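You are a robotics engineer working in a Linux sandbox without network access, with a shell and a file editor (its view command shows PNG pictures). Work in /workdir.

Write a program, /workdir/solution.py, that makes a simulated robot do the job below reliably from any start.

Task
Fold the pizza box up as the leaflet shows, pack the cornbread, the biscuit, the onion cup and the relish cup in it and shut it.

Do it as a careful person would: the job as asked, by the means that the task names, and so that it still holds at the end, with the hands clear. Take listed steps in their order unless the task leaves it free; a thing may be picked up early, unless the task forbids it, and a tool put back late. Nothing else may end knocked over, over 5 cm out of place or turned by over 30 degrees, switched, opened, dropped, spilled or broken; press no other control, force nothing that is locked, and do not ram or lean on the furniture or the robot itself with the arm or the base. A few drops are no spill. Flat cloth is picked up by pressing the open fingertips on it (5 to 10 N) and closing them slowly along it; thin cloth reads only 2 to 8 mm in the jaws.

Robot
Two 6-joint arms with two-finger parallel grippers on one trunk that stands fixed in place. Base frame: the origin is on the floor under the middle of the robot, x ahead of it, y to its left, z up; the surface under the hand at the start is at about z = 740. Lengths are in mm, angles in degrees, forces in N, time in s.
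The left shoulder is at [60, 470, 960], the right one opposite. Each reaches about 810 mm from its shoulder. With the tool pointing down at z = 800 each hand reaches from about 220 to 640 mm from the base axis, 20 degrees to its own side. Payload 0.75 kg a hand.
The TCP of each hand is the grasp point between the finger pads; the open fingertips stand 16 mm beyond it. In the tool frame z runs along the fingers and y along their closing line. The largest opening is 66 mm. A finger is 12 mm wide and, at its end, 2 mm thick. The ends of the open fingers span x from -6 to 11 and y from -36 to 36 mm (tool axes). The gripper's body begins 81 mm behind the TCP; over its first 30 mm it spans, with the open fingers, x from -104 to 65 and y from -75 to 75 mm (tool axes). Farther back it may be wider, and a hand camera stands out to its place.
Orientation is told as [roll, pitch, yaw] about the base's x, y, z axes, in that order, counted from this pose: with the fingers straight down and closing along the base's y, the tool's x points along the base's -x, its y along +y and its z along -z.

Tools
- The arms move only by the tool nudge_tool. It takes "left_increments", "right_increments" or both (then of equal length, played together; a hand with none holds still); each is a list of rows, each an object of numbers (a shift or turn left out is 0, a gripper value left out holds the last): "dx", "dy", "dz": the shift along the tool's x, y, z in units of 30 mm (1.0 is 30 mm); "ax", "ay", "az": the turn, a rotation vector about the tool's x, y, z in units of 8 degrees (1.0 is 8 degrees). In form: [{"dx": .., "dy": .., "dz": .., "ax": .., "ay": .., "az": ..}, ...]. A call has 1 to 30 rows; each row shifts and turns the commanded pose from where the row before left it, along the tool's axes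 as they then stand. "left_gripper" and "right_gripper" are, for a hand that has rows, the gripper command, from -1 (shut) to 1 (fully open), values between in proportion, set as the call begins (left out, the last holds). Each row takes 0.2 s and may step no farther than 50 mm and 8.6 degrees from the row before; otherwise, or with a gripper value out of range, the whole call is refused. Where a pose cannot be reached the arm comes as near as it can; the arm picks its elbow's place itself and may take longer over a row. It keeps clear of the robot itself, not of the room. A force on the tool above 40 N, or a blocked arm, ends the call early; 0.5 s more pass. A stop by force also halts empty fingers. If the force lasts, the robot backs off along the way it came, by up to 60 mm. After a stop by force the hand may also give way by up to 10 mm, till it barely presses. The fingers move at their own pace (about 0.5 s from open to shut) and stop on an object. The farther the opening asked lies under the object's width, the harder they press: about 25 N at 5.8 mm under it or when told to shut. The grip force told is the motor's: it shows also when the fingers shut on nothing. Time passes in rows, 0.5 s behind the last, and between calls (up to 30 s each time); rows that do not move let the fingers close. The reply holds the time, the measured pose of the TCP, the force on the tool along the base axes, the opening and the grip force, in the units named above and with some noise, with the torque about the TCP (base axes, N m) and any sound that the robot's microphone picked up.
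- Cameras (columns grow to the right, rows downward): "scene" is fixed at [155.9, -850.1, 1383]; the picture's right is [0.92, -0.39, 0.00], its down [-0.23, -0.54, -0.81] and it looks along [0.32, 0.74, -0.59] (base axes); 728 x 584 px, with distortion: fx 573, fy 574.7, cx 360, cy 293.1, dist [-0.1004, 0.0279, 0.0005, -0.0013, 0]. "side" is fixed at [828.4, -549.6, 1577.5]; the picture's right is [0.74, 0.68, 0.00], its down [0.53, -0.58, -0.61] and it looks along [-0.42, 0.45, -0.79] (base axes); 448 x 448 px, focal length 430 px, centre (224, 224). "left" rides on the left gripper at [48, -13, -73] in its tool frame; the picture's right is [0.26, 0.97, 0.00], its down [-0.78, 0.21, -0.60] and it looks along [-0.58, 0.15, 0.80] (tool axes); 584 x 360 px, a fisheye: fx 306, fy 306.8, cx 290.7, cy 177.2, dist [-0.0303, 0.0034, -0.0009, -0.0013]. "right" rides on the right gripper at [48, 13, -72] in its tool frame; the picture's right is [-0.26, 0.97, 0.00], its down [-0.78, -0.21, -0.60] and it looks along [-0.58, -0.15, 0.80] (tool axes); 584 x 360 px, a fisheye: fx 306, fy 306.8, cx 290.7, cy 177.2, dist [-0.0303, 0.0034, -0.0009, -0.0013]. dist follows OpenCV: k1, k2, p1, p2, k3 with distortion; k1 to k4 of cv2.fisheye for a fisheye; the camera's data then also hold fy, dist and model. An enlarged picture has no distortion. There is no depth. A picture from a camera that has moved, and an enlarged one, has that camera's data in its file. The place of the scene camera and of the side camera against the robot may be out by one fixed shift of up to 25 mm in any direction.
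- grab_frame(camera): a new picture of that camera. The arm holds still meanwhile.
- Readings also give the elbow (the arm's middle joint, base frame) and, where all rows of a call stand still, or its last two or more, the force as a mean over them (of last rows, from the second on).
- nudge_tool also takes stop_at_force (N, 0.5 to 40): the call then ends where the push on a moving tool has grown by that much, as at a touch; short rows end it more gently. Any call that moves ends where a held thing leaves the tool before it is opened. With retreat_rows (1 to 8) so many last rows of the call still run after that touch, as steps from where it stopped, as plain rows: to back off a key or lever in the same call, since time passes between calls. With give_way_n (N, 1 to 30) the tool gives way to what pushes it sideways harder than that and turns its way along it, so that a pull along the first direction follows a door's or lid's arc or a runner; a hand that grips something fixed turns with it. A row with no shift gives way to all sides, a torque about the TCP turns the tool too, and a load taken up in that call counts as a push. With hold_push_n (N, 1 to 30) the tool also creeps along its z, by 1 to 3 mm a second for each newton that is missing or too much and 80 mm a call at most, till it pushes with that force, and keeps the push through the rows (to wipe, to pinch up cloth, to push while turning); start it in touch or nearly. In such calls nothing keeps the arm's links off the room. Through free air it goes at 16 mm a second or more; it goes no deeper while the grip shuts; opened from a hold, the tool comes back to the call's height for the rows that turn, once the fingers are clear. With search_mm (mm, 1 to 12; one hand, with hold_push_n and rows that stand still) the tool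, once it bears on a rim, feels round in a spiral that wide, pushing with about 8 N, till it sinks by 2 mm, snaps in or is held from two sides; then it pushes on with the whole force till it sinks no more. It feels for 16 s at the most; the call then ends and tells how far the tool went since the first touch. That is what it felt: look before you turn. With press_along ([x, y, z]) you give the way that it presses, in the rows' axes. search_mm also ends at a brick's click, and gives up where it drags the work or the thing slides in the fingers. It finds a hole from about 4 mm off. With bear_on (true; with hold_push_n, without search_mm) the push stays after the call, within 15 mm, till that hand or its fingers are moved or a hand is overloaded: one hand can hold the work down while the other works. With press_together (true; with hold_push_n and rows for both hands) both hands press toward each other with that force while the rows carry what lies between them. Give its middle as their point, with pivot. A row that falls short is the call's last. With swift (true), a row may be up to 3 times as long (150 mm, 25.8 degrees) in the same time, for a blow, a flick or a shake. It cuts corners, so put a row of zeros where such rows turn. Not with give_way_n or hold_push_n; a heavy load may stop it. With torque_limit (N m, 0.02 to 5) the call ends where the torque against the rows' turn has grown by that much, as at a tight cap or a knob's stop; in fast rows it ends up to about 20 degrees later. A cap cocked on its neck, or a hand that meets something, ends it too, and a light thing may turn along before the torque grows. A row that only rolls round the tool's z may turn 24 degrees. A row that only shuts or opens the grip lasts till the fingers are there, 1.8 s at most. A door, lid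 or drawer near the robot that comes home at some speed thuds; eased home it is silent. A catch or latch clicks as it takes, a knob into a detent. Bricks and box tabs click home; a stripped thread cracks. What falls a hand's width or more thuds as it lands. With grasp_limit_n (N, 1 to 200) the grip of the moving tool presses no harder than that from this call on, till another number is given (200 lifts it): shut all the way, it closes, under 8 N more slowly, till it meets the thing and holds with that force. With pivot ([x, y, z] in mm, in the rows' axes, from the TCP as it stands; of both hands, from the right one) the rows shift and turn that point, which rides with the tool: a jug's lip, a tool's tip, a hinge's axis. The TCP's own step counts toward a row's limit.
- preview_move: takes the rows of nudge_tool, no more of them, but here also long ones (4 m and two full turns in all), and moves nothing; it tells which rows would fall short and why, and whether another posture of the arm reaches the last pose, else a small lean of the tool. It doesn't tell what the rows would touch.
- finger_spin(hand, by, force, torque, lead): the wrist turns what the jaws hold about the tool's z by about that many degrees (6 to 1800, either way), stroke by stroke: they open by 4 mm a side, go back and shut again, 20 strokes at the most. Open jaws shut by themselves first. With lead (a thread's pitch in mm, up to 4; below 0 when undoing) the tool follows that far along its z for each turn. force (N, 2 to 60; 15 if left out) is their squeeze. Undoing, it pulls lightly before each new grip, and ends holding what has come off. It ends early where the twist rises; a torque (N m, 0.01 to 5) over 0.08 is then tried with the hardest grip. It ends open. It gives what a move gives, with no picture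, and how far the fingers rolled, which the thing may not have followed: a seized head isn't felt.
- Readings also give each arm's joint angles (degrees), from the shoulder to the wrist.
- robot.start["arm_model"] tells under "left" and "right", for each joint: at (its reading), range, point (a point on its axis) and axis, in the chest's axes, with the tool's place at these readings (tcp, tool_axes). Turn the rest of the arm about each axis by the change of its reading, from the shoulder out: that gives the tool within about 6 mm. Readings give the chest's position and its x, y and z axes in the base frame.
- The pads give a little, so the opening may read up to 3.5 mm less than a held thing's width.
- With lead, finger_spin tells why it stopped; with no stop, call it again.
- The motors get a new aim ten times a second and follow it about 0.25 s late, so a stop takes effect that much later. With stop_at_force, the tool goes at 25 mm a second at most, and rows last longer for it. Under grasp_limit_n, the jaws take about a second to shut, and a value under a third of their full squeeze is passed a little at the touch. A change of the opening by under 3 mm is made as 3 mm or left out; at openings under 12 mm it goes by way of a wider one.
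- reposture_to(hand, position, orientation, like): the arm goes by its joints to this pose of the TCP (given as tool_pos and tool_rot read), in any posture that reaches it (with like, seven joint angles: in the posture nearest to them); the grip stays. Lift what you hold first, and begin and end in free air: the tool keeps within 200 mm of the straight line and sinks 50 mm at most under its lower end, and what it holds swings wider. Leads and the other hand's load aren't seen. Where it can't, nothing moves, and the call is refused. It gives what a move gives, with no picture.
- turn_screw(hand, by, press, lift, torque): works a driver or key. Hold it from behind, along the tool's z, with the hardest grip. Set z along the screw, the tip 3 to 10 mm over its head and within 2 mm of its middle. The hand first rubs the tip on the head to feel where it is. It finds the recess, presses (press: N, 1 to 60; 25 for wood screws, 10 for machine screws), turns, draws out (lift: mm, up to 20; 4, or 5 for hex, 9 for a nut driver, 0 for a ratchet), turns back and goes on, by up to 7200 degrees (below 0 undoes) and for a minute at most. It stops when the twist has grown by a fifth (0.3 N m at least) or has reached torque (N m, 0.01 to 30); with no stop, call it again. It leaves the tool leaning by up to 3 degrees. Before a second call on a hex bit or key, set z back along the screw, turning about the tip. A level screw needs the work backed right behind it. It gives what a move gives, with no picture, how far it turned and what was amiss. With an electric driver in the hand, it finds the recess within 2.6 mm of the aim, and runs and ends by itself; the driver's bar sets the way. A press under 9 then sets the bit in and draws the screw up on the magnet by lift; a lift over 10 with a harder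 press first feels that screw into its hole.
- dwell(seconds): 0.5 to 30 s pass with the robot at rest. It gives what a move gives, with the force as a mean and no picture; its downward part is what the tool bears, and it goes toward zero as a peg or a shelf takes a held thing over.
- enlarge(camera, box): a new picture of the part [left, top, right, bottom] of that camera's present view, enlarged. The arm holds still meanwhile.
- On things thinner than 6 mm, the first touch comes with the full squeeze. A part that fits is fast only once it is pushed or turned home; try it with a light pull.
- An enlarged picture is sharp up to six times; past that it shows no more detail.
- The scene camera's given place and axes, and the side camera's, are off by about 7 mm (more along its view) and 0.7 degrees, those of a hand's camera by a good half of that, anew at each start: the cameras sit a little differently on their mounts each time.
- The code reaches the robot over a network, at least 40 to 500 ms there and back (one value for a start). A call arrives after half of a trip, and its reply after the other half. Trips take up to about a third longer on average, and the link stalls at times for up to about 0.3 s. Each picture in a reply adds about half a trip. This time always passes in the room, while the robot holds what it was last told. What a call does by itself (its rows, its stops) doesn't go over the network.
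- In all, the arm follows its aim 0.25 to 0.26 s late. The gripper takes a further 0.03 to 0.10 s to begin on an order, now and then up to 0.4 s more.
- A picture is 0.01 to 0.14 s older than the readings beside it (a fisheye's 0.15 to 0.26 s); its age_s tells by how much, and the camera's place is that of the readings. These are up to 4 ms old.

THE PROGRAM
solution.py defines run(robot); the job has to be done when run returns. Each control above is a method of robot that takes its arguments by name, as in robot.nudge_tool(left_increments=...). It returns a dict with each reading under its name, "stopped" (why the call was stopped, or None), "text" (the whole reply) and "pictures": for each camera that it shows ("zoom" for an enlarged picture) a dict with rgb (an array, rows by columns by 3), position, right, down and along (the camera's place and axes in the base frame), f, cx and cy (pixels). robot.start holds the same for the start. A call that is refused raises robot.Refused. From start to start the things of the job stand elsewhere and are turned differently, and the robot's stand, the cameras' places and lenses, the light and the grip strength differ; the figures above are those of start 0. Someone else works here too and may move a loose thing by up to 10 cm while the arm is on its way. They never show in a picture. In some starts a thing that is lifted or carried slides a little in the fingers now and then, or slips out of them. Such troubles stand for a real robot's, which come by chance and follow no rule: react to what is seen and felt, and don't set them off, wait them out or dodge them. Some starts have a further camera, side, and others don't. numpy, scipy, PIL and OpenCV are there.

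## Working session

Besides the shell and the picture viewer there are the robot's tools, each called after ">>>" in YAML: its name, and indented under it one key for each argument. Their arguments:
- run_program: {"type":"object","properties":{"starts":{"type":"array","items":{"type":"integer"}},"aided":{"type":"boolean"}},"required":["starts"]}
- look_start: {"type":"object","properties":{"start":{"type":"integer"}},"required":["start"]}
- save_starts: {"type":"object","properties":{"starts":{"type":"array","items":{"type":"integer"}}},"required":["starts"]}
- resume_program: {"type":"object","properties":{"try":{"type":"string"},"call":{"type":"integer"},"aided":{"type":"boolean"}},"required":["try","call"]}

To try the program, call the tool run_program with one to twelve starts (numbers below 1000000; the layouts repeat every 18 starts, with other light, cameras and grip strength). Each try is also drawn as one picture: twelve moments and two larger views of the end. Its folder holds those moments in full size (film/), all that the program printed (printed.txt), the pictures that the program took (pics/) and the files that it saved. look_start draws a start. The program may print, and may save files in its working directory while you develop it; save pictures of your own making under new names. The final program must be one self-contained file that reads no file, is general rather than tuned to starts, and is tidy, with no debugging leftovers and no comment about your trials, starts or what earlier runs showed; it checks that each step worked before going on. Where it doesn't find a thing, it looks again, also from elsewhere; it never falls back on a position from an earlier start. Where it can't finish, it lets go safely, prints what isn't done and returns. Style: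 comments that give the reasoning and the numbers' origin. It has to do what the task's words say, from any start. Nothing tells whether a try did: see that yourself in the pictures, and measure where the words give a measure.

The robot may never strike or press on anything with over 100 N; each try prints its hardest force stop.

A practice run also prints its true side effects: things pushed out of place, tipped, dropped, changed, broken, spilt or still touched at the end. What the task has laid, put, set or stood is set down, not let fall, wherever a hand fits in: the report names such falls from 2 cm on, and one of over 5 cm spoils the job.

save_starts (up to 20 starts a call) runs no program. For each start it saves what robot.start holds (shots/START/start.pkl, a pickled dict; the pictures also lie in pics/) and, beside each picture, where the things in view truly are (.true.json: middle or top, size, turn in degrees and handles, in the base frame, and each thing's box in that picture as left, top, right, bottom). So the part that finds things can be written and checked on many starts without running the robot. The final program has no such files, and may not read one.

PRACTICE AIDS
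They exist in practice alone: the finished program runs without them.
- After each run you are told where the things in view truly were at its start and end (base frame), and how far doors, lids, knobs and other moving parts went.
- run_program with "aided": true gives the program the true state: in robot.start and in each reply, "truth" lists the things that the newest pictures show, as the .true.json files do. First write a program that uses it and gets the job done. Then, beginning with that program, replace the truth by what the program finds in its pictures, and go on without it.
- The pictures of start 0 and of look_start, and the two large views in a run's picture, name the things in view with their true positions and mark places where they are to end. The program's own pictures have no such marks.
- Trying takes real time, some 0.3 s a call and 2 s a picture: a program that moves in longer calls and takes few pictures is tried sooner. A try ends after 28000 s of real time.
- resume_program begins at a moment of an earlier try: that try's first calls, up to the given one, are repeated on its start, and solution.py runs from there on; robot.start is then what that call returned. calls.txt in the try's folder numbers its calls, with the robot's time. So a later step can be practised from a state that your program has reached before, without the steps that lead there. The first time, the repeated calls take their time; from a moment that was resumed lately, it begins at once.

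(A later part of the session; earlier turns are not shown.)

```bash
cd /workdir && cat src/g_lid.py src/h_pack.py src/j_job.py
```

```text
def on_lid(x, back, lid, radius, off):
    """Point `off` the lid's outer face, for the angles of back wall and lid."""
    links = (WALL, back), (radius, back + lid), (MID + off, back + lid - 90)
    return vec(x, -HALF_LENGTH, MID) + sum(size * vec(0, -cos(a), sin(a)) for size, a in links)


class Lid(Tray):
    """Folds the lid and shuts it."""

    def clamped(self, pitch=0):
        """The left hand's grip on the front wall, with the box tipped up on its front edge."""
        tilt, pivot = turn(X, -pitch), (HALF_LENGTH + MID) * Y
        return self.box.aim(pivot + tilt @ (vec(-25, 93, 22) - pivot), tilt @ turn(Y, -8) @ DOWN)

    def clamp(self):
        self.left.travel(self.box.aim((-35, 93, 85), turn(Y, -10) @ DOWN), 50)
        self.left.move(self.clamped(), step=10)
        self.left.jaws(0)
        self.check_grip(self.left, "the front wall", layers=2)

    def bend_lid_flaps(self):
        """Tip the box up, so that the lid stands free, and bend its flaps in the air."""
        left, right, laid = self.left, self.right, self.box
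        self.clamp()
        arc = [self.clamped(pitch) for pitch in np.linspace(-1, 36, 13)]
        try:
            left.move(*arc[1:])
            left.press(-UP * 10)
            # The box lags 3 degrees behind the hand, and the lid sags 3 more.
            self.box = Box(laid.values)
            self.box.values[3], self.box["back wall"] = -33, laid["back wall"] - 5
            self.box.origin[:] += laid.at(0, 98, 0) - self.box.at(0, 98, 0)
            right.travel(right.lean(laid.aim((-150, -280, 380), DOWN), X))
            self.look(hands=["right"], lifted=True)
            for name in LID_FLAPS:
                if laid[name] < 60:
                    laid[name] = self.bend_lid_flap(name)
            right.travel(laid.aim((0, -420, 330), ACROSS["right"]), OPEN)
        finally:
            self.box = laid
            left.move(*(aim._replace(force=-UP * 3) for aim in arc[::-1]))

    def bend_lid_flap(self, name):
        """Pinch a flap and swing it about its crease; gives the angle that it will keep."""
        right, panel = self.right, PANELS[PANEL_INDEX[name]]
        lid_axes, lid_shift = (part[PANEL_INDEX["lid"]] for part in self.box.placed())
        s = panel.outward[0]
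        # A wing is taken slantwise from the lid's end, so that the hand passes the other.
        hinge, aside, radius, slant, most = (
            (vec(s * WING_HINGE, -291, MID), -Y, 26, 27 - 4 * s, 128) if s else
            (panel.hinge + UP * MID, X, 22, 90, 135))

        def at(angle, flip, back=0, over=0):
            way = panel.outward * cos(angle) + UP * sin(angle)
            face = UP * cos(angle) - panel.outward * sin(angle)
            behind = way * sin(slant) + aside * cos(slant)
            return Aim(lid_shift + lid_axes @ (hinge + way * radius + behind * back + UP * over),
                       lid_axes @ tool_axes(-behind, flip * face))

        flip = min((1, -1), key=lambda f: max(abs(right.joints_for(at(a, f))[5])
                                              for a in range(0, most, 10)))
        first = self.box[name]
        right.travel(at(first, flip, 55, 50), OPEN)
        right.move(at(first, flip, 55))
        right.move(at(first, flip), step=10)
        right.jaws(0)
        try:
            self.check_grip(right, "the " + name)
            right.move(*(at(a, flip) for a in steps(first, most, 25)))
            self.rig.wait(SETTING_TIME)
            first = KEPT * most
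            right.move(*(at(a, flip) for a in steps(most, first, 9)))
        finally:
            right.jaws(40)
            right.move(at(first, flip, 90, 50))
        return first

    def overbend_wing(self, s):
        """A wing only finds its way into the box if it keeps 90 degrees.  One fingertip
        holds the lid down while the other finger folds the wing almost flat onto it."""
        right, name = self.right, SIDE_NAME[s] + " wing"

        def at(opening, tilt, push):
            return self.box.aim((s * (WING_HINGE - 42), -250, CARD + 2),
                                turn(Y, -s * tilt) @ turn(X, -12) @ ACROSS["right"],
                                finger(ACROSS["right"], -s * X, opening), -UP * push)

        def run(stages):
            for start, end in zip(stages, stages[1:]):
                self.rig.play({right: [at(end[0], *rest) for _, *rest in steps(start, end, 4)]},
                              {right: end[0]})

        stages = [(OPEN, 0, 9), (OPEN, 10, 9), (58, 22, 9), (50, 34, 9), (42, 44, 9),
                  (34, 48, 10), (26, 48, 11), (20, 48, 12), (15, 48, 13)]
        self.clamp()
        self.left.press(-UP * 8)
        right.travel(raised(at(*stages[0]), 85), OPEN)
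        right.move(raised(at(*stages[0]), 6), step=10)
        right.move(at(OPEN, 0, 0), at(*stages[0]), step=2)
        run(stages)
        self.rig.wait(SETTING_TIME)
        run(stages[::-2])
        self.left.press(ZERO)
        self.left.jaws(50)
        self.box[name] = 93

    def behind_lid(self, back, lid, slope, radius):
        """The right fingertips on the lid's outer face, pointing `slope` under the level."""
        point = on_lid(32, back, lid, radius, 5 * abs(cos(back + lid - slope)))
        return self.box.aim(point, turn(X, 90 - slope) @ ACROSS["right"])

    def push_lid(self, *stages):
        for start, end in zip(stages, stages[1:]):
            self.right.move(*(self.behind_lid(*stage) for stage in steps(start, end, 9)))

    def leave_lid(self, stage):
        """Where the right hand waits, clear of the lid, in line with this stage."""
        aim = self.behind_lid(*stage)
        return aim._replace(point=aim.point - aim.axes[:, 2] * (235 - stage[3]))

    def slide_box(self, x, y):
        self.clamp()
        self.box.values[[0, 1, 5]] = x, y, 0
        self.left.move(self.clamped(), step=8)
        self.left.jaws(50)

    def tuck_back_ears(self):
        """An ear that sticks out over the back wall's crease would jam that wall.  The
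        open fingers span the gap between the ears and push both in with their flanks."""
        def at(y, z):
            return self.box.aim((0, y, z), turn(X, 20) @ ACROSS["right"])

        self.right.travel(at(-130, 90), OPEN)
        self.right.move(at(-130, 18), step=10)
        self.right.move(at(-74, 18), at(-74, 18), at(-105, 18), step=4)
        self.right.move(at(-130, 110))

    def crease_back(self):
        """Break in the two creases of the back wall while the empty box can be clamped.
        The lid then stays up far enough for the right hand to get behind it."""
        left, right, under = self.left, self.right, (21, 0, 13, 125)
        self.clamp()
        self.tuck_back_ears()
        arc = [self.clamped(pitch)._replace(force=-UP * 10) for pitch in np.linspace(0, 24, 9)]
        right.travel(raised(self.leave_lid(under), 45), OPEN)
        right.move(self.leave_lid(under))
        left.move(*arc)
        right.move(self.behind_lid(*under))
        left.move(*arc[::-1])
        self.push_lid(under, (48, 0, 13, 125), (85, 7, 40, 125), (91, 28, 50, 125))
        self.rig.wait(SETTING_TIME)
        self.push_lid((91, 28, 50, 125), (85, 7, 40, 125), (48, 0, 13, 150), (28, 0, 13, 165))
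        right.move(self.leave_lid((28, 0, 13, 165)))
        left.press(ZERO)
        left.jaws(50)
        self.box["back wall"], self.box["lid"] = 40, 12
        left.lift(70)
        self.press_tabs_home()  # all the clamping lets the inner wall ride up a little

    def shut_lid(self):
        """The right hand swings the lid over; the left keeps the box from sliding away
        and then shoehorns the lid's flap in behind the front wall."""
        left, right, box = self.left, self.right, self.box

        def fingers(x, y, z):
            return box.aim((x, y, z), turn(X, -35) @ ACROSS["left"], vec(-3, 0, 16))

        under = min(28, box["back wall"] - 8), 0, 13, 165
        left.travel(fingers(-10, 120, 80), OPEN)
        left.move(fingers(-10, 108, 45), step=10)
        left.move(fingers(-10, 98, 45), step=3)
        right.travel(self.leave_lid(under), OPEN)
        right.move(self.behind_lid(*under))
        self.push_lid(under, (48, 0, 13, 160), (85, 7, 40, 145), (91, 28, 50, 135),
                      (90, 45, 55, 130), (90, 70, 60, 125))
        left.move(fingers(-32, 104, 45), fingers(-32, 104, 66), step=6)
        left.move(fingers(-32, 81, 66), step=4)
        self.rig.play({right: [self.behind_lid(90, lid, 60, 125) for lid in steps(70, 82, 12)],
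                       left: [fingers(-32, y, 66) for y in np.interp(range(12), (6, 11), (81, 87))]})
        left.move(fingers(-32, 160, 90))
        self.push_lid((90, 82, 60, 125), (90, 90, 60, 125))
        right.press(-UP * 10)
        self.rig.wait(SETTING_TIME + 1)
        box["back wall"], box["lid"], box["lid flap"] = 90, 91, 88


# ------------------------------------------------------------------ packing

GENTLE = 3.5  # soft food dents from 7 N on, and the grip overshoots a little at the touch
CARRY = 68  # takes a food from the board over the front wall with a centimetre to spare
# Where the left hand overlooks its side of the table from, counted from WORK_MIDDLE.
SURVEY = (-40, 200, 190), (50, 330, 170), (-30, 430, 170), (30, 540, 190)


class Packer(Lid):
    """Packs the food with the left hand.  A food's place is its top's middle and its yaw."""

    def __init__(self, robot):
        super().__init__(robot)
        self.places = {}

    def food_views(self, cameras):
        self.rig.wait(0.5)
        return [self.eyes.view(camera) for camera in ("left", *cameras)]

    def survey(self):
        """Seek all four foods, in the box and out of it."""
        views = []
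        for place in SURVEY:
            self.left.travel(self.left.lean(Aim(WORK_MIDDLE + place, ACROSS["left"]), X, 18), OPEN)
            views += self.food_views(self.rig.fixed_cameras if place is SURVEY[-1] else ())
        places = {food: find_food(food, views) for food in FOODS}
        self.places = {food: place for food, place in places.items() if place is not None}

    def find_again(self, food, near):
        place = find_food(food, self.food_views(self.rig.fixed_cameras), near)
        if place is None:
            raise StepFailed(f"the {food.name} is not where it was")
        return place

    def plan_grip(self, food, place):
        """Aims for taking the food and for putting it down, with one tilt, so that it
        stays level.  Of those in reach, the one with most room round the fingers."""
        things = np.vstack([self.box.points(EDGE_OWNER, EDGE_PLACE)] + [
            at[:3] + top_rim(other)[0] @ turn(UP, at[3]).T
            for other, at in self.places.items() if other != food])
        yaws = np.arange(-90, 121, 10) if food.is_round else place[3] + np.arange(-180, 181, 90)
        options = []
        for yaw in yaws:
            lengthwise = not food.is_round and abs(sin(yaw - place[3])) > 0.5
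            for tilt in range(0, 45, 4):
                axes = turn(X, -tilt) @ ACROSS["left"]
                take = Aim(place[:3] - UP * 9, turn(UP, yaw) @ axes, PADS)
                put = self.box.aim((*food.slot, CARD + food.height - 9), axes, PADS)
                if all(self.left.reaches(raised(aim, z)) for aim in (take, put) for z in (0, CARRY)):
                    merit = min(room(take, things), 10) - tilt / 8 - abs(yaw) / 30 - 3 * lengthwise
                    options.append((merit, take, put))
        if not options:
            raise StepFailed(f"the {food.name} is out of reach")
        return max(options, key=lambda option: option[0])[1:]

    def reach_for(self, food):
        """Go down round the food once it is seen from just above to be still there."""
        if food not in self.places:
            self.survey()
        if food not in self.places:
            raise StepFailed(f"the {food.name} is nowhere to be seen")
        place = self.places.pop(food)
        for _ in range(3):
            take, put = self.plan_grip(food, place)
            self.left.travel(raised(take, CARRY + 10), OPEN)
            self.left.move(raised(take, 36), step=15)
            miss = self.find_again(food, place) - place
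            place = place + miss
            if norm(miss[:2]) < 10 and abs(miss[3]) < 10:
                take = Aim(take.point + miss[:3], turn(UP, miss[3]) @ take.axes, PADS)
                self.left.move(raised(take, 24), step=6)
                self.left.home_in(take, 8)
                return take, put
        raise StepFailed(f"the {food.name} does not keep its place")

    def holds(self, food):
        return self.left.opening > food.width - 12

    def pack(self, food):
        left = self.left

        def check():
            self.rig.wait(0.5)
            if not self.holds(food):
                raise StepFailed(f"the {food.name} is not in the hand")

        take, put = self.reach_for(food)
        left.jaws(0, 8, grasp_limit_n=GENTLE)
        height = self.box.origin[2] + CARRY + food.height - 9
        over = [raised(aim, height - aim.point[2]) for aim in (take, put)]
        try:
            check()
            left.move(*over, raised(put, 20), check=check)
            left.move(put, step=6, check=check)
            check()
        except StepFailed:
            if self.holds(food):
                left.move(raised(left.aim, height - left.aim.point[2]), over[0], take, step=15)
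            raise
        finally:
            left.jaws(max(food.width, left.opening + 2) + 8, 5)
            left.move(raised(left.aim, 45), step=12, grasp_limit_n=200)
        self.places[food] = self.find_again(food, np.r_[put.point + UP * 9, self.box.values[5]])

    def is_packed(self, food):
        if food not in self.places:
            return False
        off = self.places[food][:3] - self.box.at(*food.slot, CARD + food.height)
        return norm(off[:2]) < 15 and abs(off[2]) < 7


# ------------------------------------------------------------------ the job

Step = namedtuple("Step", "name act is_done creases", defaults=((),))
TRIES = 3


class Job(Packer):
    def bent(self, least, *creases):
        return all(self.box[crease] > least for crease in creases)

    def fold(self, name, act, least, *creases):
        return Step(name, act, partial(self.bent, least, *creases), creases)

    def shift(self, name, act, x, y, slack):
        return Step(name, partial(act, x, y), lambda: np.all(
            np.abs(self.box.values[[0, 1, 5]] - (x, y, 0)) < slack))

    def place_and_roll(self):
        # Both arms reach the blank at x = 402; it has to overhang the board by 6 mm or more.
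        x = min(402, self.edge_x(-140) + HALF_WIDTH + WALL - 12)
        self.do(self.shift("slide the blank to the edge", self.slide_blank, x, -205, (5, 15, 4)))
        self.roll()

    def plan(self):
        sides = [SIDE_NAME[s] + " side" for s in (FAR, NEAR)]
        into_reach = partial(self.shift, "slide the box into reach", self.slide_blank, 388, -205)
        yield Step("find the blank", self.calibrate, lambda: self.board_edge is not None)
        yield self.fold("start the sides", self.place_and_roll, 10, *sides)
        yield Step("lay the lid flat", self.flatten_back, lambda: self.box["back wall"] < 3)
        for s, side in zip((FAR, NEAR), sides):
            yield into_reach((22 if s == FAR else 13, 15, 5))
            yield self.fold("raise the " + side, partial(self.raise_side, s), 70, side)
        for e, s in ((BACK, NEAR), (BACK, FAR), (FRONT, NEAR), (FRONT, FAR)):
            ear = f"{SIDE_NAME[s]} {END_NAME[e]} ear"
            if e == BACK and s == NEAR:
                yield into_reach((13, 15, 5))
            yield self.fold("fold in the " + ear, partial(self.fold_ear, s, e), 72, ear)
        yield Step("crease the front wall", self.crease_front,
                   lambda: self.box["wall top"] + self.box["inner wall"] > 35,
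                   ("front wall", "inner wall"))
        yield Step("roll the inner wall into its slots", self.roll_inner_wall,
                   lambda: self.rig.clicks > 0 and self.bent(84, "front wall"),
                   ("front wall", "inner wall"))
        yield self.fold("bend up the lid's flaps", self.bend_lid_flaps, 60, *LID_FLAPS)
        for s in (FAR, NEAR):
            wing = SIDE_NAME[s] + " wing"
            yield self.fold("set the " + wing + " upright", partial(self.overbend_wing, s), 84, wing)
        yield self.shift("slide the box to the food", self.slide_box,
                         max(380, self.edge_x(-60) + 60), -58, (10, 10, 4))
        yield self.fold("crease the back wall", self.crease_back, 25, "back wall")
        for food in FOODS:
            yield Step("pack the " + food.name, partial(self.pack, food), partial(self.is_packed, food))
        yield Step("shut the lid", self.shut_lid,
                   lambda: self.box["back wall"] + self.box["lid"] > 177 and self.bent(70, *LID_FLAPS),
                   ("back wall", "lid", *LID_FLAPS))

    def let_go(self):
        for arm in (self.right, self.left):
            if arm.opening < 40:
                arm.press(ZERO)
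                arm.jaws(45)

    def do(self, step):
        """Act, stand back and look, till the step is seen to be done."""
        for _ in range(TRIES):
            if step.is_done():
                return
            try:
                step.act()
            except StepFailed as trouble:
                print(f"Trouble ({step.name}): {trouble}")
                self.let_go()
            if self.board_edge is not None:
                self.stand_back(self.right)
                self.stand_back(self.left)
                self.look(*step.creases)
        if not step.is_done():
            raise StepFailed(f"could not {step.name}")
```

```bash
cd /workdir && cat dev/wrap.py dev/mk.py dev/off.py dev/x_quick.py dev/x_truthfood.py dev/p.sh dev/trace.py; ls runs | tail -30
```

```text
# ======== DEV WRAPPER
import pickle as _pk, traceback as _tb, time as _tm
np.set_printoptions(precision=1,suppress=True,linewidth=220)
_LOG=dict(pics=[],states={},looks=[],calls=[]);_N=[0];_T={}
_TN={'near side':'right side','far side':'left side','near front ear':'right front ear','far front ear':'left front ear','near back ear':'right back ear','far back ear':'left back ear','near wing':'right lid wing','far wing':'left lid wing'}
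_ab=lambda n:{'far wing':'fwg'}.get(n,''.join(w[0] for w in n.split()))
_call=Rig.call
def _c(self,control,**a):
    t=_tm.time();_call(self,control,**a);k=a.get('camera',control);_T[k]=_T.get(k,0)+_tm.time()-t;_N[0]+=1;r=self.reply
    lite={k:v for k,v in r.items() if k!='pictures'}
    if control=='grab_frame':
        c=a['camera'];_LOG['pics'].append(dict(lite,n=_N[0],camera=c,pictures={c:{k:v for k,v in r['pictures'][c].items() if k!='rgb'}}))
    else:
        lite.pop('truth',0);_LOG['calls'].append(dict(lite,n=_N[0],aims={h:tuple(m.aim) for h,m in self.arms.items()},at={h:m.where(m.aim.spot) for h,m in self.arms.items()},moved=[h for h in self.arms if h+'_increments' in a],line=[(f.name,f.lineno) for f in _tb.extract_stack() if hasattr(Job,f.name)],truth=r.get('truth'),box=None if _JOB.box is None else _JOB.box.values.copy()))
    ex=[l for l in r['text'].split('\n') if l.startswith('heard') or 'out of reach' in l]
    if r['stopped'] or ex: print('  !!',_N[0],(r['stopped'] or '')[:110],ex)
Rig.call=_c
def _truth(pics):
    T={t['name'].replace('pizza box ',''):t for p in pics for t in p.get('truth') or []}
    return T,{p.name:T[_TN.get(p.name,p.name)]['now'] for p in PANELS[1:] if _TN.get(p.name,p.name) in T}
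_M=[0];_match=Job.match
def _m(self,*a):
    _M[0]=_match(self,*a);return _M[0]
Job.match=_m
if hasattr(Job,'look'):
    _look=Job.look
    def _l(self,*a,**k):
        i=len(_LOG['pics']);e=dict(n=_N[0],before=self.box.values.copy(),args=a,kw=k,first=i,errors=dict(self.eyes.errors),by=_tb.extract_stack()[-2].name);_LOG['looks'].append(e)
        try: return _look(self,*a,**k)
        finally:
            e.update(last=len(_LOG['pics']),after=self.box.values.copy());T,A=_truth(_LOG['pics'][i:]);t=T.get('pizza box',{});b=self.box
            print(_N[0],'m%.2f'%_M[0],b.values[[0,1,5]],t.get('centre',[])[:2],t.get('yaw',0)%360-180,' '.join(f"{_ab(p.name)}={b[p.name]:.0f}"+(f"/{A[p.name]:.0f}" if abs(A.get(p.name,b[p.name])-b[p.name])>1.5 else '') for p in PANELS[1:] if p.name in a or abs(A.get(p.name,b[p.name])-b[p.name])>6))
    Job.look=_l
def _save(j):
    return _pk.dumps(dict(errors=j.eyes.errors,box=None if j.box is None else j.box.values,arms={h:(tuple(a.aim),a.sent,a.lead,a.misreading) for h,a in j.rig.arms.items()},places={f.name:p for f,p in j.places.items()},rest={k:v for k,v in vars(j).items() if k not in('rig','left','right','eyes','box','places')}))
def _load(j,s):
    s=_pk.loads(s);j.eyes.errors=s['errors'];j.box=None if s['box'] is None else Box(s['box']);vars(j).update(s['rest']);j.places={f:s['places'][f.name] for f in FOODS if f.name in s.get('places',{})}
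    for h,(aim,*r) in s['arms'].items(): a=j.rig.arms[h];a.aim=Aim(*aim);a.sent,a.lead,a.misreading=r
def run(robot):
    try: _run(robot)
    except Exception as e: print('WRAPPER',repr(e))
    print('\n'*3000)
def _run(robot):
    global _JOB
    robot.start.setdefault('pictures',{});_JOB=j=Job(robot);go=_FROM is None;t0=_tm.time()
    if _STATE: _load(j,bytes.fromhex(_STATE));_N[0]=_CALL;j.rig.fixed_cameras=[c for c in j.eyes.errors if c not in SHOULDER]
    if _NOSIDE: j.rig.fixed_cameras=['scene']
    try:
        for step in j.plan():
            name=step.name
            go=go or _FROM in name
            if not go: continue
            _LOG['states'][name]=(_N[0],_save(j));print('==',name,_N[0],'t%.0f'%j.rig.reply['clock'],'real%.0f'%(_tm.time()-t0))
            if _TO and _TO in name: break
            j.do(step)
        else: print('== ALL DONE',_N[0],'real%.0f'%(_tm.time()-t0))
    except Exception as e:
        print('FAILED',_N[0],repr(e),[(f.name,f.lineno) for f in _tb.extract_tb(e.__traceback__)][1:])
        for c in j.eyes.errors: j.rig.call('grab_frame',camera=c)
    print({k:round(v) for k,v in _T.items()},'cpu',round(_tm.process_time()))
    _LOG['states']['end']=(_N[0],_save(j));_pk.dump(_LOG,open('log.pkl','wb'))
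"""python3 dev/mk.py [run=053_start0] [from=stage] [to=stage] [noside=1] [final=1] [extra=file]"""
import sys,glob,pickle
o=dict(a.split('=') for a in sys.argv[1:])
s=''.join(open(f).read() for f in sorted(glob.glob('/workdir/src/*.py')))
if 'final' not in o:
    st='';call=0
    if 'run' in o:
        L=pickle.load(open(glob.glob(f"/workdir/runs/{o['run']}*/log.pkl")[0],'rb'))
        call,st=[v for k,v in L['states'].items() if o.get('state',o['from']) in k][0];st=st.hex();print('resume at call',call)
    s+='\nTRIES=%s\n'%o.get('tries',3)
    if 'extra' in o: s+=open(o['extra']).read()
    s+=open('/workdir/dev/wrap.py').read()+f"_FROM,_TO,_CALL,_NOSIDE={o.get('from')!r},{o.get('to')!r},{call},{'noside' in o}\n_STATE={st!r}\n"
open('/workdir/solution.py','w').write(s)
"""offline helpers"""
import sys,glob,pickle,json,os,time
sys.path.insert(0,'/workdir/dev')
for f in sorted(glob.glob('/workdir/src/*.py')): exec(compile(open(f).read(),f,'exec'))
from tile import tile
np.set_printoptions(precision=1,suppress=True,linewidth=200)
class Still:
    def __init__(s,start): s.start=start
    def grab_frame(s,camera): return s.start
def truth(n):
    T={}
    for f in glob.glob(f'/workdir/shots/{n}/pics/*.true.json'):
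        for t in json.load(open(f))['things']: T[t['name']]=t
    return T
def overlay(v,box,z=2,crop=True):
    im=cv2.resize(np.uint8(v.picture['rgb'][...,::-1]*(.6+.4*v.clear[...,None])),None,fx=z,fy=z,interpolation=cv2.INTER_CUBIC)
    c=v.contour(box);P=(v.project(c.points)+.5)*z-.5
    for p,o in zip(P,c.outline): cv2.circle(im,tuple(np.int32(p*16)),24,(0,255,0) if o else (255,0,255),-1,cv2.LINE_AA,4)
    if crop and len(P)>5:
        m=(P.min(0)+P.max(0))/2;h=max(np.ptp(P[:,0])/2,np.ptp(P[:,1])/1.4)+25
        im=cv2.getRectSubPix(im,(int(2*h),int(1.4*h)),tuple(map(float,m)))
    return im
def load(run):
    d=sorted(glob.glob(f'/workdir/runs/{run}'))[0];L=pickle.load(open(d+'/log.pkl','rb'))
    fs=sorted(f for f in glob.glob(d+'/pics/*.png') if '/000_' not in f);fs.sort(key=lambda f:int(os.path.basename(f).split('_')[0]))
    fs=fs[len(fs)-len(L['pics']):]
    for p,f in zip(L['pics'],fs):
        assert p['camera'] in f,(f,p['camera']);p['file']=f
    return L
def mkview(p,eyes):
    c=p['camera']
    if 'rgb' not in p['pictures'][c]: p['pictures'][c]['rgb']=cv2.imread(p['file'])[...,::-1]
    eyes.rig.robot.start=p;eyes.rig.reply=p
    for h,a in eyes.rig.arms.items(): a.misreading=eyes.errors[h][6:]
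    v=eyes.view(c);v.log=p;return v
def mkeyes(L,errors=None):
    p=dict(L['pics'][0]);p['pictures']={q['camera']:0 for q in L['pics']}
    e=Eyes(Rig(Still(p)))
    if errors: e.errors=errors
    return e
def _plan(self):
    yield Step("find the blank", self.calibrate, lambda: self.board_edge is not None)
    Job.look=lambda *a,**k:None
    self.box.values[[0,1,5]]=max(380,self.edge_x(-60)+75),-58,0
    for food in FOODS:
        yield Step("pack the " + food.name, partial(self.pack, food), partial(self.is_packed, food))
    self.survey()
Job.plan=_plan
def find_food(food,views,near=None):
    t=_truth(_LOG['pics'][-len(views):])[0].get(food.name)
    if t is None: return None
    p=vec(*t['centre'][:2],t['centre'][2]+14,0 if food.is_round else t['yaw']%180-90)
    p[:3]+=_OFF
    if near is not None: print('   ',food.name,p-near,'tilt',t['tilt'])
    return None if near is not None and norm((p-near)[:3])>25 else p
_OFF=np.zeros(3);_cal=Job.calibrate
def _c2(self):
    _cal(self);_OFF[:]=self.box.origin-vec(*_truth(_LOG['pics'][-2:])[0]['pizza box']['centre'][:2],752);print('gauge',_OFF)
Job.calibrate=_c2
r=${1:-$(ls /workdir/runs | tail -1 | cut -c1-3)}
for d in /workdir/runs/${r}*; do echo "#### $(basename $d)"; grep -v '^$' $d/printed.txt | grep -v '^== [a-z]' | cut -c1-230 | tail -${2:-99}; done
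"""python3 dev/trace.py run abbrev [min change]"""
import sys,glob,pickle
S={'right side':'ns','left side':'fs','right front ear':'nfe','left front ear':'ffe','right back ear':'nbe','left back ear':'fbe','front wall':'fw','wall top':'wt','inner wall':'iw','back wall':'bw','lid':'l','right lid wing':'nw','left lid wing':'fwg','lid flap':'lf'}
for d in sorted(glob.glob(f'/workdir/runs/{sys.argv[1]}/log.pkl')):
    L=pickle.load(open(d,'rb'));print(d.split('/')[-2])
    for ab in sys.argv[2].split(','):
        last=0;o=[]
        for c in L['calls']:
            for t in c.get('truth') or []:
                if S.get(t['name'].replace('pizza box ',''))==ab and abs(t['now']-last)>float((sys.argv+[2])[3]):
                    last=t['now'];o.append(f"{c['n']}:{c['line'][-1][0][:8]}={last:.0f}")
        print(' ',ab,' '.join(o))
056_start12
057_start0
057_start12
057_start4
058_start1
058_start11
058_start12
058_start15
058_start4
058_start7
059_start10
059_start13
059_start14
059_start15
059_start16
059_start17
059_start2
059_start3
059_start5
059_start6
059_start8
059_start9
060_start13
060_start15
060_start16
060_start2
060_start3
060_start5
060_start6
060_start9
```

```bash
cd /workdir && nproc && free -g | head -2 && python3 dev/mk.py extra=dev/x_truthfood.py tries=2 && cat dev/drywrap.py && timeout 500 python3 dev/drywrap.py 4 2>&1 | grep -v '^$' | tail -8
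```

```text
2
               total        used        free      shared  buff/cache   available
Mem:               3           0           3           0           0           3
"""runs the built solution.py (with wrapper) on the kinematic fake"""
import sys,os;n=sys.argv[1];sys.argv=sys.argv[:1]
exec(open('/workdir/dev/dry2.py').read())
os.chdir('/tmp');G={'__name__':'x'};exec(compile(open('/workdir/solution.py').read(),'solution.py','exec'),G)
T=truth(n);F=Fake(n);K=G['Job']
def cal2(s):
    global J;J=s;F.c={h:a.sent for h,a in s.rig.arms.items()};s.rig.clicks=2;cal(s)
K.calibrate=cal2;K.look=K.wait_until=lambda *a,**k:None
Fake.grab_frame=lambda s,camera:dict(pictures=s.start['pictures'],truth=list(T.values()),text='',stopped=None)
G['run'](F)
    cornbread [0. 0. 0. 0.] tilt 0
    cornbread [  1. 238.   7.   4.] tilt 0
Trouble (pack the cornbread): the cornbread is not where it was
    cornbread [0. 0. 0. 0.] tilt 0
    cornbread [  1. 238.   7.   4.] tilt 0
Trouble (pack the cornbread): the cornbread is not where it was
FAILED 444 StepFailed('could not pack the cornbread') [('do', 1583)]
{'nudge_tool': 17, 'dwell': 0, 'left': 0, 'scene': 0, 'side': 0, 'right': 0} cpu 22
```

>>> run_program:
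  starts: [1,4,5,7,12,15]
  aided: true

```text
start 1: the program ran to its end; ended at 1251 s after 679 calls; force stops 0; side effects: none; picture: runs/061_start1/film.png
truly, at the start (base frame, mm): pizza box middle [438.0, -76.0, 753.0], turned 180.0 degrees; cornbread middle [323.0, 236.0, 776.0], turned -88.0 degrees; pizza box inside top [438.0, -78.0, 755.0], turned 180.0 degrees; biscuit middle [397.0, 241.0, 769.0], turned 91.0 degrees; onion cup middle [481.0, 237.0, 766.0], turned 90.0 degrees; relish cup middle [560.0, 236.0, 766.0], turned 90.0 degrees; pizza box right side middle [319.0, -75.0, 753.0], turned to 0.0 degrees (shut 90.0, open 0.0); black packing board middle [437.0, -98.0, 746.0], turned -90.0 degrees; pizza box right front ear middle [321.0, 47.0, 753.0], turned to -0.0 degrees (shut 90.0, open 0.0); pizza box right back ear middle [319.0, -198.0, 753.0], turned to 0.0 degrees (shut 90.0, open 0.0); pizza box front wall middle [439.0, 47.0, 753.0], turned to 0.0 degrees (shut 90.0, open 0.0); pizza box back wall middle [437.0, -200.0, 753.0], turned to 0.0 degrees (shut 90.0, open 0.0); pizza box wall top middle [439.0, 77.0, 754.0], turned to 0.0 degrees (shut 90.0, open 0.0); pizza box inner wall middle [439.0, 106.0, 754.0], turned to 0.0 degrees (shut 90.0, open 0.0); pizza box left side middle [556.0, -77.0, 753.0], turned to 0.0 degrees (shut 90.0, open 0.0); pizza box left front ear middle [557.0, 45.0, 753.0], turned to -0.0 degrees (shut 90.0, open 0.0)
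truly, at the end (base frame, mm): pizza box middle [382.0, -50.0, 753.0], turned -179.0 degrees; pizza box wall top middle [381.0, 43.0, 806.0], turned to 94.8 degrees (shut 90.0, open 0.0); pizza box front wall middle [381.0, 47.0, 780.0], turned to 89.5 degrees (shut 90.0, open 0.0); pizza box inner wall middle [381.0, 40.0, 780.0], turned to 84.4 degrees (shut 90.0, open 0.0); sheet pan middle [443.0, 333.0, 756.0], turned 141.0 degrees; pizza box lid middle [382.0, -57.0, 803.0], turned to 94.3 degrees (shut 90.0, open 0.0); pizza box right side middle [291.0, -51.0, 780.0], turned to 89.8 degrees (shut 90.0, open 0.0); pizza box right lid wing middle [296.0, -56.0, 782.0], turned to 92.6 degrees (shut 90.0, open 0.0); pizza box left side middle [474.0, -49.0, 780.0], turned to 89.8 degrees (shut 90.0, open 0.0); pizza box back wall middle [384.0, -148.0, 780.0], turned to 87.8 degrees (shut 90.0, open 0.0); pizza box right back ear middle [321.0, -144.0, 780.0], turned to 89.5 degrees (shut 90.0, open 0.0); black packing board middle [437.0, -98.0, 746.0], turned -90.0 degrees
truly, parts that move: pizza box right side turns from 90 (shut) to 0 (open) degrees: 0 at the start, 0 to 137.7 on the way, 89.8 at the end; pizza box right front ear turns from 90 (shut) to 0 (open) degrees: -0 at the start, -4.5 to 146.8 on the way, 89.6 at the end; pizza box right back ear turns from 90 (shut) to 0 (open) degrees: 0 at the start, -4.6 to 150.4 on the way, 89.5 at the end; pizza box front wall turns from 90 (shut) to 0 (open) degrees: 0 at the start, -8 to 90.4 on the way, 89.5 at the end; pizza box back wall turns from 90 (shut) to 0 (open) degrees: 0 at the start, 0 to 90.5 on the way, 87.8 at the end; pizza box wall top turns from 90 (shut) to 0 (open) degrees: 0 at the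 start, -0.3 to 95.1 on the way, 94.8 at the end; pizza box inner wall turns from 90 (shut) to 0 (open) degrees: 0 at the start, 0 to 109.1 on the way, 84.4 at the end; pizza box left side turns from 90 (shut) to 0 (open) degrees: 0 at the start, 0 to 138.6 on the way, 89.8 at the end

start 4: the program ran to its end; ended at 1541 s after 778 calls; force stops 0; side effects: none; picture: runs/061_start4/film.png
truly, at the start (base frame, mm): pizza box middle [494.0, -171.0, 753.0], turned -179.0 degrees; cornbread middle [351.0, 140.0, 776.0], turned -86.0 degrees; pizza box inside top [494.0, -173.0, 755.0], turned -179.0 degrees; biscuit middle [431.0, 141.0, 769.0], turned 91.0 degrees; onion cup middle [530.0, 143.0, 766.0], turned 91.0 degrees; relish cup middle [609.0, 144.0, 766.0], turned 91.0 degrees; pizza box right side middle [376.0, -173.0, 753.0], turned to -0.0 degrees (shut 90.0, open 0.0); pizza box right back ear middle [378.0, -296.0, 753.0], turned to 0.0 degrees (shut 90.0, open 0.0); pizza box right front ear middle [374.0, -51.0, 753.0], turned to -0.0 degrees (shut 90.0, open 0.0); black packing board middle [494.0, -193.0, 746.0], turned -89.0 degrees; sheet pan middle [493.0, 218.0, 757.0], turned -46.0 degrees; pizza box back wall middle [496.0, -294.0, 753.0], turned to 0.0 degrees (shut 90.0, open 0.0); pizza box front wall middle [492.0, -48.0, 753.0], turned to -0.0 degrees (shut 90.0, open 0.0); pizza box wall top middle [492.0, -18.0, 753.0], turned to 0.0 degrees (shut 90.0, open 0.0); pizza box inner wall middle [491.0, 11.0, 753.0], turned to 0.0 degrees (shut 90.0, open 0.0); pizza box right lid wing middle [390.0, -418.0, 753.0], turned to 0.0 degrees (shut 90.0, open 0.0)
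truly, at the end (base frame, mm): pizza box middle [378.0, -64.0, 753.0], turned -171.0 degrees; pizza box wall top middle [364.0, 29.0, 806.0], turned to 94.5 degrees (shut 90.0, open 0.0); pizza box front wall middle [363.0, 32.0, 780.0], turned to 89.5 degrees (shut 90.0, open 0.0); pizza box inner wall middle [364.0, 25.0, 780.0], turned to 84.7 degrees (shut 90.0, open 0.0); pizza box lid flap middle [365.0, 20.0, 778.0], turned to 85.5 degrees (shut 90.0, open 0.0); sheet pan middle [492.0, 219.0, 757.0], turned -46.0 degrees; pizza box lid middle [379.0, -71.0, 803.0], turned to 94.3 degrees (shut 90.0, open 0.0); pizza box left side middle [469.0, -50.0, 780.0], turned to 89.7 degrees (shut 90.0, open 0.0); pizza box left lid wing middle [463.0, -55.0, 782.0], turned to 93.5 degrees (shut 90.0, open 0.0); pizza box right side middle [288.0, -78.0, 780.0], turned to 89.8 degrees (shut 90.0, open 0.0); pizza box back wall middle [393.0, -160.0, 780.0], turned to 87.8 degrees (shut 90.0, open 0.0); black packing board middle [494.0, -192.0, 746.0], turned -89.0 degrees
truly, parts that move: pizza box right side turns from 90 (shut) to 0 (open) degrees: -0 at the start, -0.3 to 138.4 on the way, 89.8 at the end; pizza box right back ear turns from 90 (shut) to 0 (open) degrees: 0 at the start, -5.7 to 150.2 on the way, 89.5 at the end; pizza box right front ear turns from 90 (shut) to 0 (open) degrees: -0 at the start, -5.5 to 145.8 on the way, 89.6 at the end; pizza box back wall turns from 90 (shut) to 0 (open) degrees: 0 at the start, -0.8 to 90.1 on the way, 87.8 at the end; pizza box front wall turns from 90 (shut) to 0 (open) degrees: -0 at the start, -6.7 to 90.4 on the way, 89.5 at the end; pizza box wall top turns from 90 (shut) to 0 (open) degrees: 0 at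 the start, -0.2 to 94.9 on the way, 94.5 at the end; pizza box inner wall turns from 90 (shut) to 0 (open) degrees: 0 at the start, 0 to 109.3 on the way, 84.7 at the end; pizza box right lid wing turns from 90 (shut) to 0 (open) degrees: 0 at the start, 0 to 162.1 on the way, 96.2 at the end

start 5: the program ran to its end; ended at 1242 s after 651 calls; force stops 0; side effects: none; picture: runs/061_start5/film.png
truly, at the start (base frame, mm): pizza box middle [495.0, -56.0, 753.0], turned -180.0 degrees; cornbread middle [378.0, 256.0, 773.0], turned -86.0 degrees; pizza box inside top [495.0, -58.0, 755.0], turned -180.0 degrees; biscuit middle [455.0, 257.0, 769.0], turned 90.0 degrees; onion cup middle [534.0, 258.0, 770.0], turned 90.0 degrees; relish cup middle [609.0, 285.0, 770.0], turned 74.0 degrees; pizza box right side middle [377.0, -57.0, 753.0], turned to 0.0 degrees (shut 90.0, open 0.0); pizza box right back ear middle [378.0, -179.0, 753.0], turned to 0.0 degrees (shut 90.0, open 0.0); pizza box right front ear middle [376.0, 66.0, 753.0], turned to -0.0 degrees (shut 90.0, open 0.0); black packing board middle [495.0, -78.0, 746.0], turned -90.0 degrees; pizza box back wall middle [496.0, -179.0, 753.0], turned to -0.0 degrees (shut 90.0, open 0.0); pizza box front wall middle [494.0, 67.0, 753.0], turned to -0.0 degrees (shut 90.0, open 0.0); pizza box right lid wing middle [389.0, -301.0, 753.0], turned to 0.0 degrees (shut 90.0, open 0.0); pizza box wall top middle [494.0, 97.0, 753.0], turned to -0.0 degrees (shut 90.0, open 0.0); pizza box inner wall middle [494.0, 127.0, 753.0], turned to 0.0 degrees (shut 90.0, open 0.0); pizza box lid middle [497.0, -297.0, 753.0], turned to 0.0 degrees (shut 90.0, open 0.0)
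truly, at the end (base frame, mm): pizza box middle [387.0, -62.0, 753.0], turned 178.0 degrees; cornbread middle [345.0, -103.0, 769.0], turned -91.0 degrees; pizza box inside top [387.0, -64.0, 755.0], turned 178.0 degrees; biscuit middle [415.0, -105.0, 768.0], turned 92.0 degrees; onion cup middle [352.0, -24.0, 769.0], turned 91.0 degrees; relish cup middle [419.0, -31.0, 769.0], turned 75.0 degrees; pizza box lid flap middle [376.0, -324.0, 912.0], turned to 78.7 degrees (shut 90.0, open 0.0); pizza box wall top middle [391.0, 31.0, 806.0], turned to 94.8 degrees (shut 90.0, open 0.0); pizza box lid middle [378.0, -274.0, 828.0], turned to 38.1 degrees (shut 90.0, open 0.0); pizza box right lid wing middle [293.0, -258.0, 845.0], turned to 92.9 degrees (shut 90.0, open 0.0); pizza box front wall middle [391.0, 35.0, 780.0], turned to 89.5 degrees (shut 90.0, open 0.0); pizza box left lid wing middle [468.0, -265.0, 845.0], turned to 84.5 degrees (shut 90.0, open 0.0); pizza box inner wall middle [391.0, 27.0, 780.0], turned to 84.4 degrees (shut 90.0, open 0.0); sheet pan middle [513.0, 287.0, 757.0], turned 94.0 degrees; pizza box right side middle [296.0, -58.0, 780.0], turned to 89.8 degrees (shut 90.0, open 0.0); pizza box left side middle [479.0, -66.0, 780.0], turned to 89.8 degrees (shut 90.0, open 0.0)
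truly, parts that move: pizza box right side turns from 90 (shut) to 0 (open) degrees: 0 at the start, -0.5 to 137.6 on the way, 89.8 at the end; pizza box right back ear turns from 90 (shut) to 0 (open) degrees: 0 at the start, -4.5 to 150 on the way, 88.6 at the end; pizza box right front ear turns from 90 (shut) to 0 (open) degrees: -0 at the start, -4.3 to 146.1 on the way, 89.6 at the end; pizza box back wall turns from 90 (shut) to 0 (open) degrees: -0 at the start, -0 to 21.3 on the way, 8.4 at the end; pizza box front wall turns from 90 (shut) to 0 (open) degrees: -0 at the start, -7.7 to 90.5 on the way, 89.5 at the end; pizza box right lid wing turns from 90 (shut) to 0 (open) degrees: 0 at the start, 0 to 158.4 on the way, 92.9 at the end; pizza box wall top turns from 90 (shut) to 0 (open) degrees: -0 at the start, -0 to 94.9 on the way, 94.8 at the end; pizza box inner wall turns from 90 (shut) to 0 (open) degrees: 0 at the start, 0 to 109.9 on the way, 84.4 at the end

start 7: the program ran to its end; ended at 1286 s after 709 calls; force stops 0; side effects: none; picture: runs/061_start7/film.png
truly, at the start (base frame, mm): pizza box middle [445.0, -137.0, 753.0], turned 179.0 degrees; cornbread middle [331.0, 177.0, 770.0], turned -88.0 degrees; pizza box inside top [445.0, -139.0, 755.0], turned 179.0 degrees; biscuit middle [411.0, 177.0, 769.0], turned 89.0 degrees; onion cup middle [488.0, 179.0, 774.0], turned 88.0 degrees; relish cup middle [569.0, 175.0, 766.0], turned 89.0 degrees; pizza box right side middle [327.0, -136.0, 753.0], turned to 0.0 degrees (shut 90.0, open 0.0); pizza box right back ear middle [326.0, -258.0, 753.0], turned to 0.0 degrees (shut 90.0, open 0.0); pizza box right front ear middle [329.0, -13.0, 753.0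], turned to -0.0 degrees (shut 90.0, open 0.0); black packing board middle [445.0, -159.0, 746.0], turned -91.0 degrees; pizza box back wall middle [444.0, -260.0, 753.0], turned to -0.0 degrees (shut 90.0, open 0.0); pizza box front wall middle [447.0, -14.0, 753.0], turned to -0.0 degrees (shut 90.0, open 0.0); pizza box wall top middle [447.0, 16.0, 753.0], turned to -0.0 degrees (shut 90.0, open 0.0); pizza box inner wall middle [447.0, 46.0, 753.0], turned to 0.0 degrees (shut 90.0, open 0.0); pizza box left side middle [563.0, -138.0, 753.0], turned to 0.0 degrees (shut 90.0, open 0.0); pizza box right lid wing middle [335.0, -380.0, 753.0], turned to 0.0 degrees (shut 90.0, open 0.0)
truly, at the end (base frame, mm): pizza box wall top middle [383.0, 26.0, 806.0], turned to 94.8 degrees (shut 90.0, open 0.0); sheet pan middle [421.0, 200.0, 757.0], turned 112.0 degrees; pizza box front wall middle [383.0, 29.0, 780.0], turned to 89.5 degrees (shut 90.0, open 0.0); pizza box inner wall middle [383.0, 22.0, 780.0], turned to 84.5 degrees (shut 90.0, open 0.0); pizza box lid flap middle [383.0, 17.0, 780.0], turned to 86.0 degrees (shut 90.0, open 0.0); pizza box lid middle [381.0, -75.0, 804.0], turned to 93.8 degrees (shut 90.0, open 0.0); pizza box right lid wing middle [296.0, -71.0, 783.0], turned to 94.4 degrees (shut 90.0, open 0.0); pizza box right side middle [290.0, -66.0, 780.0], turned to 89.8 degrees (shut 90.0, open 0.0); pizza box left side middle [473.0, -69.0, 780.0], turned to 89.8 degrees (shut 90.0, open 0.0); pizza box back wall middle [380.0, -166.0, 780.0], turned to 87.7 degrees (shut 90.0, open 0.0); black packing board middle [444.0, -158.0, 746.0], turned -91.0 degrees
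truly, parts that move: pizza box right side turns from 90 (shut) to 0 (open) degrees: 0 at the start, 0 to 137.6 on the way, 89.8 at the end; pizza box right back ear turns from 90 (shut) to 0 (open) degrees: 0 at the start, -4.5 to 150.8 on the way, 89.1 at the end; pizza box right front ear turns from 90 (shut) to 0 (open) degrees: -0 at the start, -4.3 to 144.9 on the way, 89.6 at the end; pizza box back wall turns from 90 (shut) to 0 (open) degrees: -0 at the start, -0 to 90.4 on the way, 87.7 at the end; pizza box front wall turns from 90 (shut) to 0 (open) degrees: -0 at the start, -6.2 to 90.4 on the way, 89.5 at the end; pizza box wall top turns from 90 (shut) to 0 (open) degrees: -0 at the start, -0.3 to 95.1 on the way, 94.8 at the end; pizza box inner wall turns from 90 (shut) to 0 (open) degrees: 0 at the start, 0 to 108.5 on the way, 84.5 at the end; pizza box left side turns from 90 (shut) to 0 (open) degrees: 0 at the start, 0 to 138.5 on the way, 89.8 at the end

start 12: the program ran to its end; ended at 1246 s after 682 calls; force stops 0; side effects: none; picture: runs/061_start12/film.png
truly, at the start (base frame, mm): pizza box middle [408.0, -102.0, 754.0], turned 180.0 degrees; cornbread middle [305.0, 183.0, 774.0], turned -78.0 degrees; pizza box inside top [408.0, -104.0, 755.0], turned 180.0 degrees; biscuit middle [379.0, 199.0, 769.0], turned 102.0 degrees; onion cup middle [452.0, 222.0, 773.0], turned 101.0 degrees; relish cup middle [528.0, 209.0, 766.0], turned 89.0 degrees; pizza box right side middle [289.0, -102.0, 754.0], turned to -0.0 degrees (shut 90.0, open 0.0); pizza box right front ear middle [290.0, 21.0, 754.0], turned to -0.0 degrees (shut 90.0, open 0.0); pizza box front wall middle [408.0, 21.0, 754.0], turned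 to -0.0 degrees (shut 90.0, open 0.0); black packing board middle [408.0, -124.0, 746.0], turned -90.0 degrees; pizza box wall top middle [408.0, 51.0, 754.0], turned to 0.0 degrees (shut 90.0, open 0.0); pizza box inner wall middle [408.0, 81.0, 753.0], turned to 0.0 degrees (shut 90.0, open 0.0); pizza box right back ear middle [289.0, -224.0, 753.0], turned to 0.0 degrees (shut 90.0, open 0.0); pizza box back wall middle [407.0, -225.0, 753.0], turned to 0.0 degrees (shut 90.0, open 0.0); pizza box left side middle [526.0, -102.0, 754.0], turned to -0.0 degrees (shut 90.0, open 0.0); pizza box left front ear middle [526.0, 20.0, 754.0], turned to -0.0 degrees (shut 90.0, open 0.0)
truly, at the end (base frame, mm): pizza box middle [398.0, -55.0, 753.0], turned -178.0 degrees; cornbread middle [361.0, -95.0, 769.0], turned -88.0 degrees; pizza box inside top [398.0, -57.0, 755.0], turned -178.0 degrees; biscuit middle [432.0, -88.0, 768.0], turned 75.0 degrees; onion cup middle [360.0, -24.0, 769.0], turned 104.0 degrees; relish cup middle [426.0, -24.0, 769.0], turned 93.0 degrees; pizza box wall top middle [395.0, 38.0, 806.0], turned to 93.7 degrees (shut 90.0, open 0.0); pizza box front wall middle [395.0, 42.0, 780.0], turned to 89.5 degrees (shut 90.0, open 0.0); pizza box inner wall middle [395.0, 35.0, 780.0], turned to 85.5 degrees (shut 90.0, open 0.0); sheet pan middle [433.0, 252.0, 757.0], turned -65.0 degrees; pizza box lid middle [402.0, -177.0, 885.0], turned to 45.7 degrees (shut 90.0, open 0.0); pizza box lid flap middle [401.0, -147.0, 978.0], turned to 79.1 degrees (shut 90.0, open 0.0); pizza box right lid wing middle [315.0, -159.0, 887.0], turned to 90.1 degrees (shut 90.0, open 0.0); pizza box right side middle [307.0, -58.0, 780.0], turned to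 90.1 degrees (shut 90.0, open 0.0); pizza box left side middle [490.0, -52.0, 780.0], turned to 90.1 degrees (shut 90.0, open 0.0); pizza box left lid wing middle [489.0, -153.0, 887.0], turned to 88.9 degrees (shut 90.0, open 0.0)
truly, parts that move: pizza box right side turns from 90 (shut) to 0 (open) degrees: -0 at the start, -0 to 138 on the way, 90.1 at the end; pizza box right front ear turns from 90 (shut) to 0 (open) degrees: -0 at the start, -5 to 145.9 on the way, 89.6 at the end; pizza box front wall turns from 90 (shut) to 0 (open) degrees: -0 at the start, -8.2 to 90.5 on the way, 89.5 at the end; pizza box wall top turns from 90 (shut) to 0 (open) degrees: 0 at the start, -0.2 to 94.2 on the way, 93.7 at the end; pizza box inner wall turns from 90 (shut) to 0 (open) degrees: 0 at the start, 0 to 108.1 on the way, 85.5 at the end; pizza box right back ear turns from 90 (shut) to 0 (open) degrees: 0 at the start, -5.1 to 149.7 on the way, 88.5 at the end; pizza box back wall turns from 90 (shut) to 0 (open) degrees: 0 at the start, 0 to 90.5 on the way, 86.2 at the end; pizza box left side turns from 90 (shut) to 0 (open) degrees: -0 at the start, -0 to 138.8 on the way, 90.1 at the end

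start 15: the program ran to its end; ended at 1514 s after 677 calls; force stops 0; side effects: none; picture: runs/061_start15/film.png
truly, at the start (base frame, mm): pizza box middle [448.0, -87.0, 753.0], turned 179.0 degrees; cornbread middle [340.0, 233.0, 774.0], turned -83.0 degrees; pizza box inside top [448.0, -89.0, 755.0], turned 179.0 degrees; biscuit middle [417.0, 227.0, 769.0], turned 89.0 degrees; onion cup middle [493.0, 226.0, 770.0], turned 92.0 degrees; relish cup middle [543.0, 232.0, 770.0], turned 69.0 degrees; sheet pan middle [435.0, 245.0, 757.0], turned 75.0 degrees; pizza box inner wall middle [452.0, 96.0, 753.0], turned to 0.0 degrees (shut 90.0, open 0.0); pizza box right side middle [329.0, -84.0, 753.0], turned to -0.0 degrees (shut 90.0, open 0.0); pizza box wall top middle [451.0, 66.0, 753.0], turned to 0.0 degrees (shut 90.0, open 0.0); pizza box right back ear middle [327.0, -207.0, 753.0], turned to 0.0 degrees (shut 90.0, open 0.0); pizza box right front ear middle [332.0, 38.0, 753.0], turned to 0.0 degrees (shut 90.0, open 0.0); pizza box front wall middle [450.0, 36.0, 753.0], turned to 0.0 degrees (shut 90.0, open 0.0); black packing board middle [447.0, -109.0, 746.0], turned -91.0 degrees; pizza box back wall middle [445.0, -210.0, 753.0], turned to -0.0 degrees (shut 90.0, open 0.0); pizza box left front ear middle [568.0, 33.0, 753.0], turned to -0.0 degrees (shut 90.0, open 0.0)
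truly, at the end (base frame, mm): pizza box wall top middle [375.0, 39.0, 806.0], turned to 94.8 degrees (shut 90.0, open 0.0); sheet pan middle [434.0, 245.0, 757.0], turned 75.0 degrees; pizza box front wall middle [375.0, 42.0, 780.0], turned to 89.5 degrees (shut 90.0, open 0.0); pizza box inner wall middle [375.0, 35.0, 780.0], turned to 84.4 degrees (shut 90.0, open 0.0); pizza box lid flap middle [375.0, 30.0, 778.0], turned to 85.5 degrees (shut 90.0, open 0.0); pizza box lid middle [377.0, -62.0, 803.0], turned to 94.3 degrees (shut 90.0, open 0.0); pizza box right side middle [285.0, -57.0, 780.0], turned to 89.8 degrees (shut 90.0, open 0.0); pizza box right lid wing middle [291.0, -61.0, 782.0], turned to 93.9 degrees (shut 90.0, open 0.0); pizza box left side middle [468.0, -53.0, 780.0], turned to 89.8 degrees (shut 90.0, open 0.0); pizza box back wall middle [378.0, -153.0, 780.0], turned to 87.8 degrees (shut 90.0, open 0.0); black packing board middle [447.0, -108.0, 746.0], turned -91.0 degrees
truly, parts that move: pizza box inner wall turns from 90 (shut) to 0 (open) degrees: 0 at the start, 0 to 109 on the way, 84.4 at the end; pizza box right side turns from 90 (shut) to 0 (open) degrees: -0 at the start, -0 to 137.1 on the way, 89.8 at the end; pizza box wall top turns from 90 (shut) to 0 (open) degrees: 0 at the start, -0.2 to 95.1 on the way, 94.8 at the end; pizza box right back ear turns from 90 (shut) to 0 (open) degrees: 0 at the start, -4 to 150.6 on the way, 89.2 at the end; pizza box right front ear turns from 90 (shut) to 0 (open) degrees: 0 at the start, -3.7 to 146.7 on the way, 89.6 at the end; pizza box front wall turns from 90 (shut) to 0 (open) degrees: 0 at the start, -6.8 to 90.4 on the way, 89.5 at the end; pizza box back wall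 turns from 90 (shut) to 0 (open) degrees: -0 at the start, -0 to 87.8 on the way, 87.8 at the end; pizza box left front ear turns from 90 (shut) to 0 (open) degrees: -0 at the start, -4.7 to 146.1 on the way, 89.6 at the end
```

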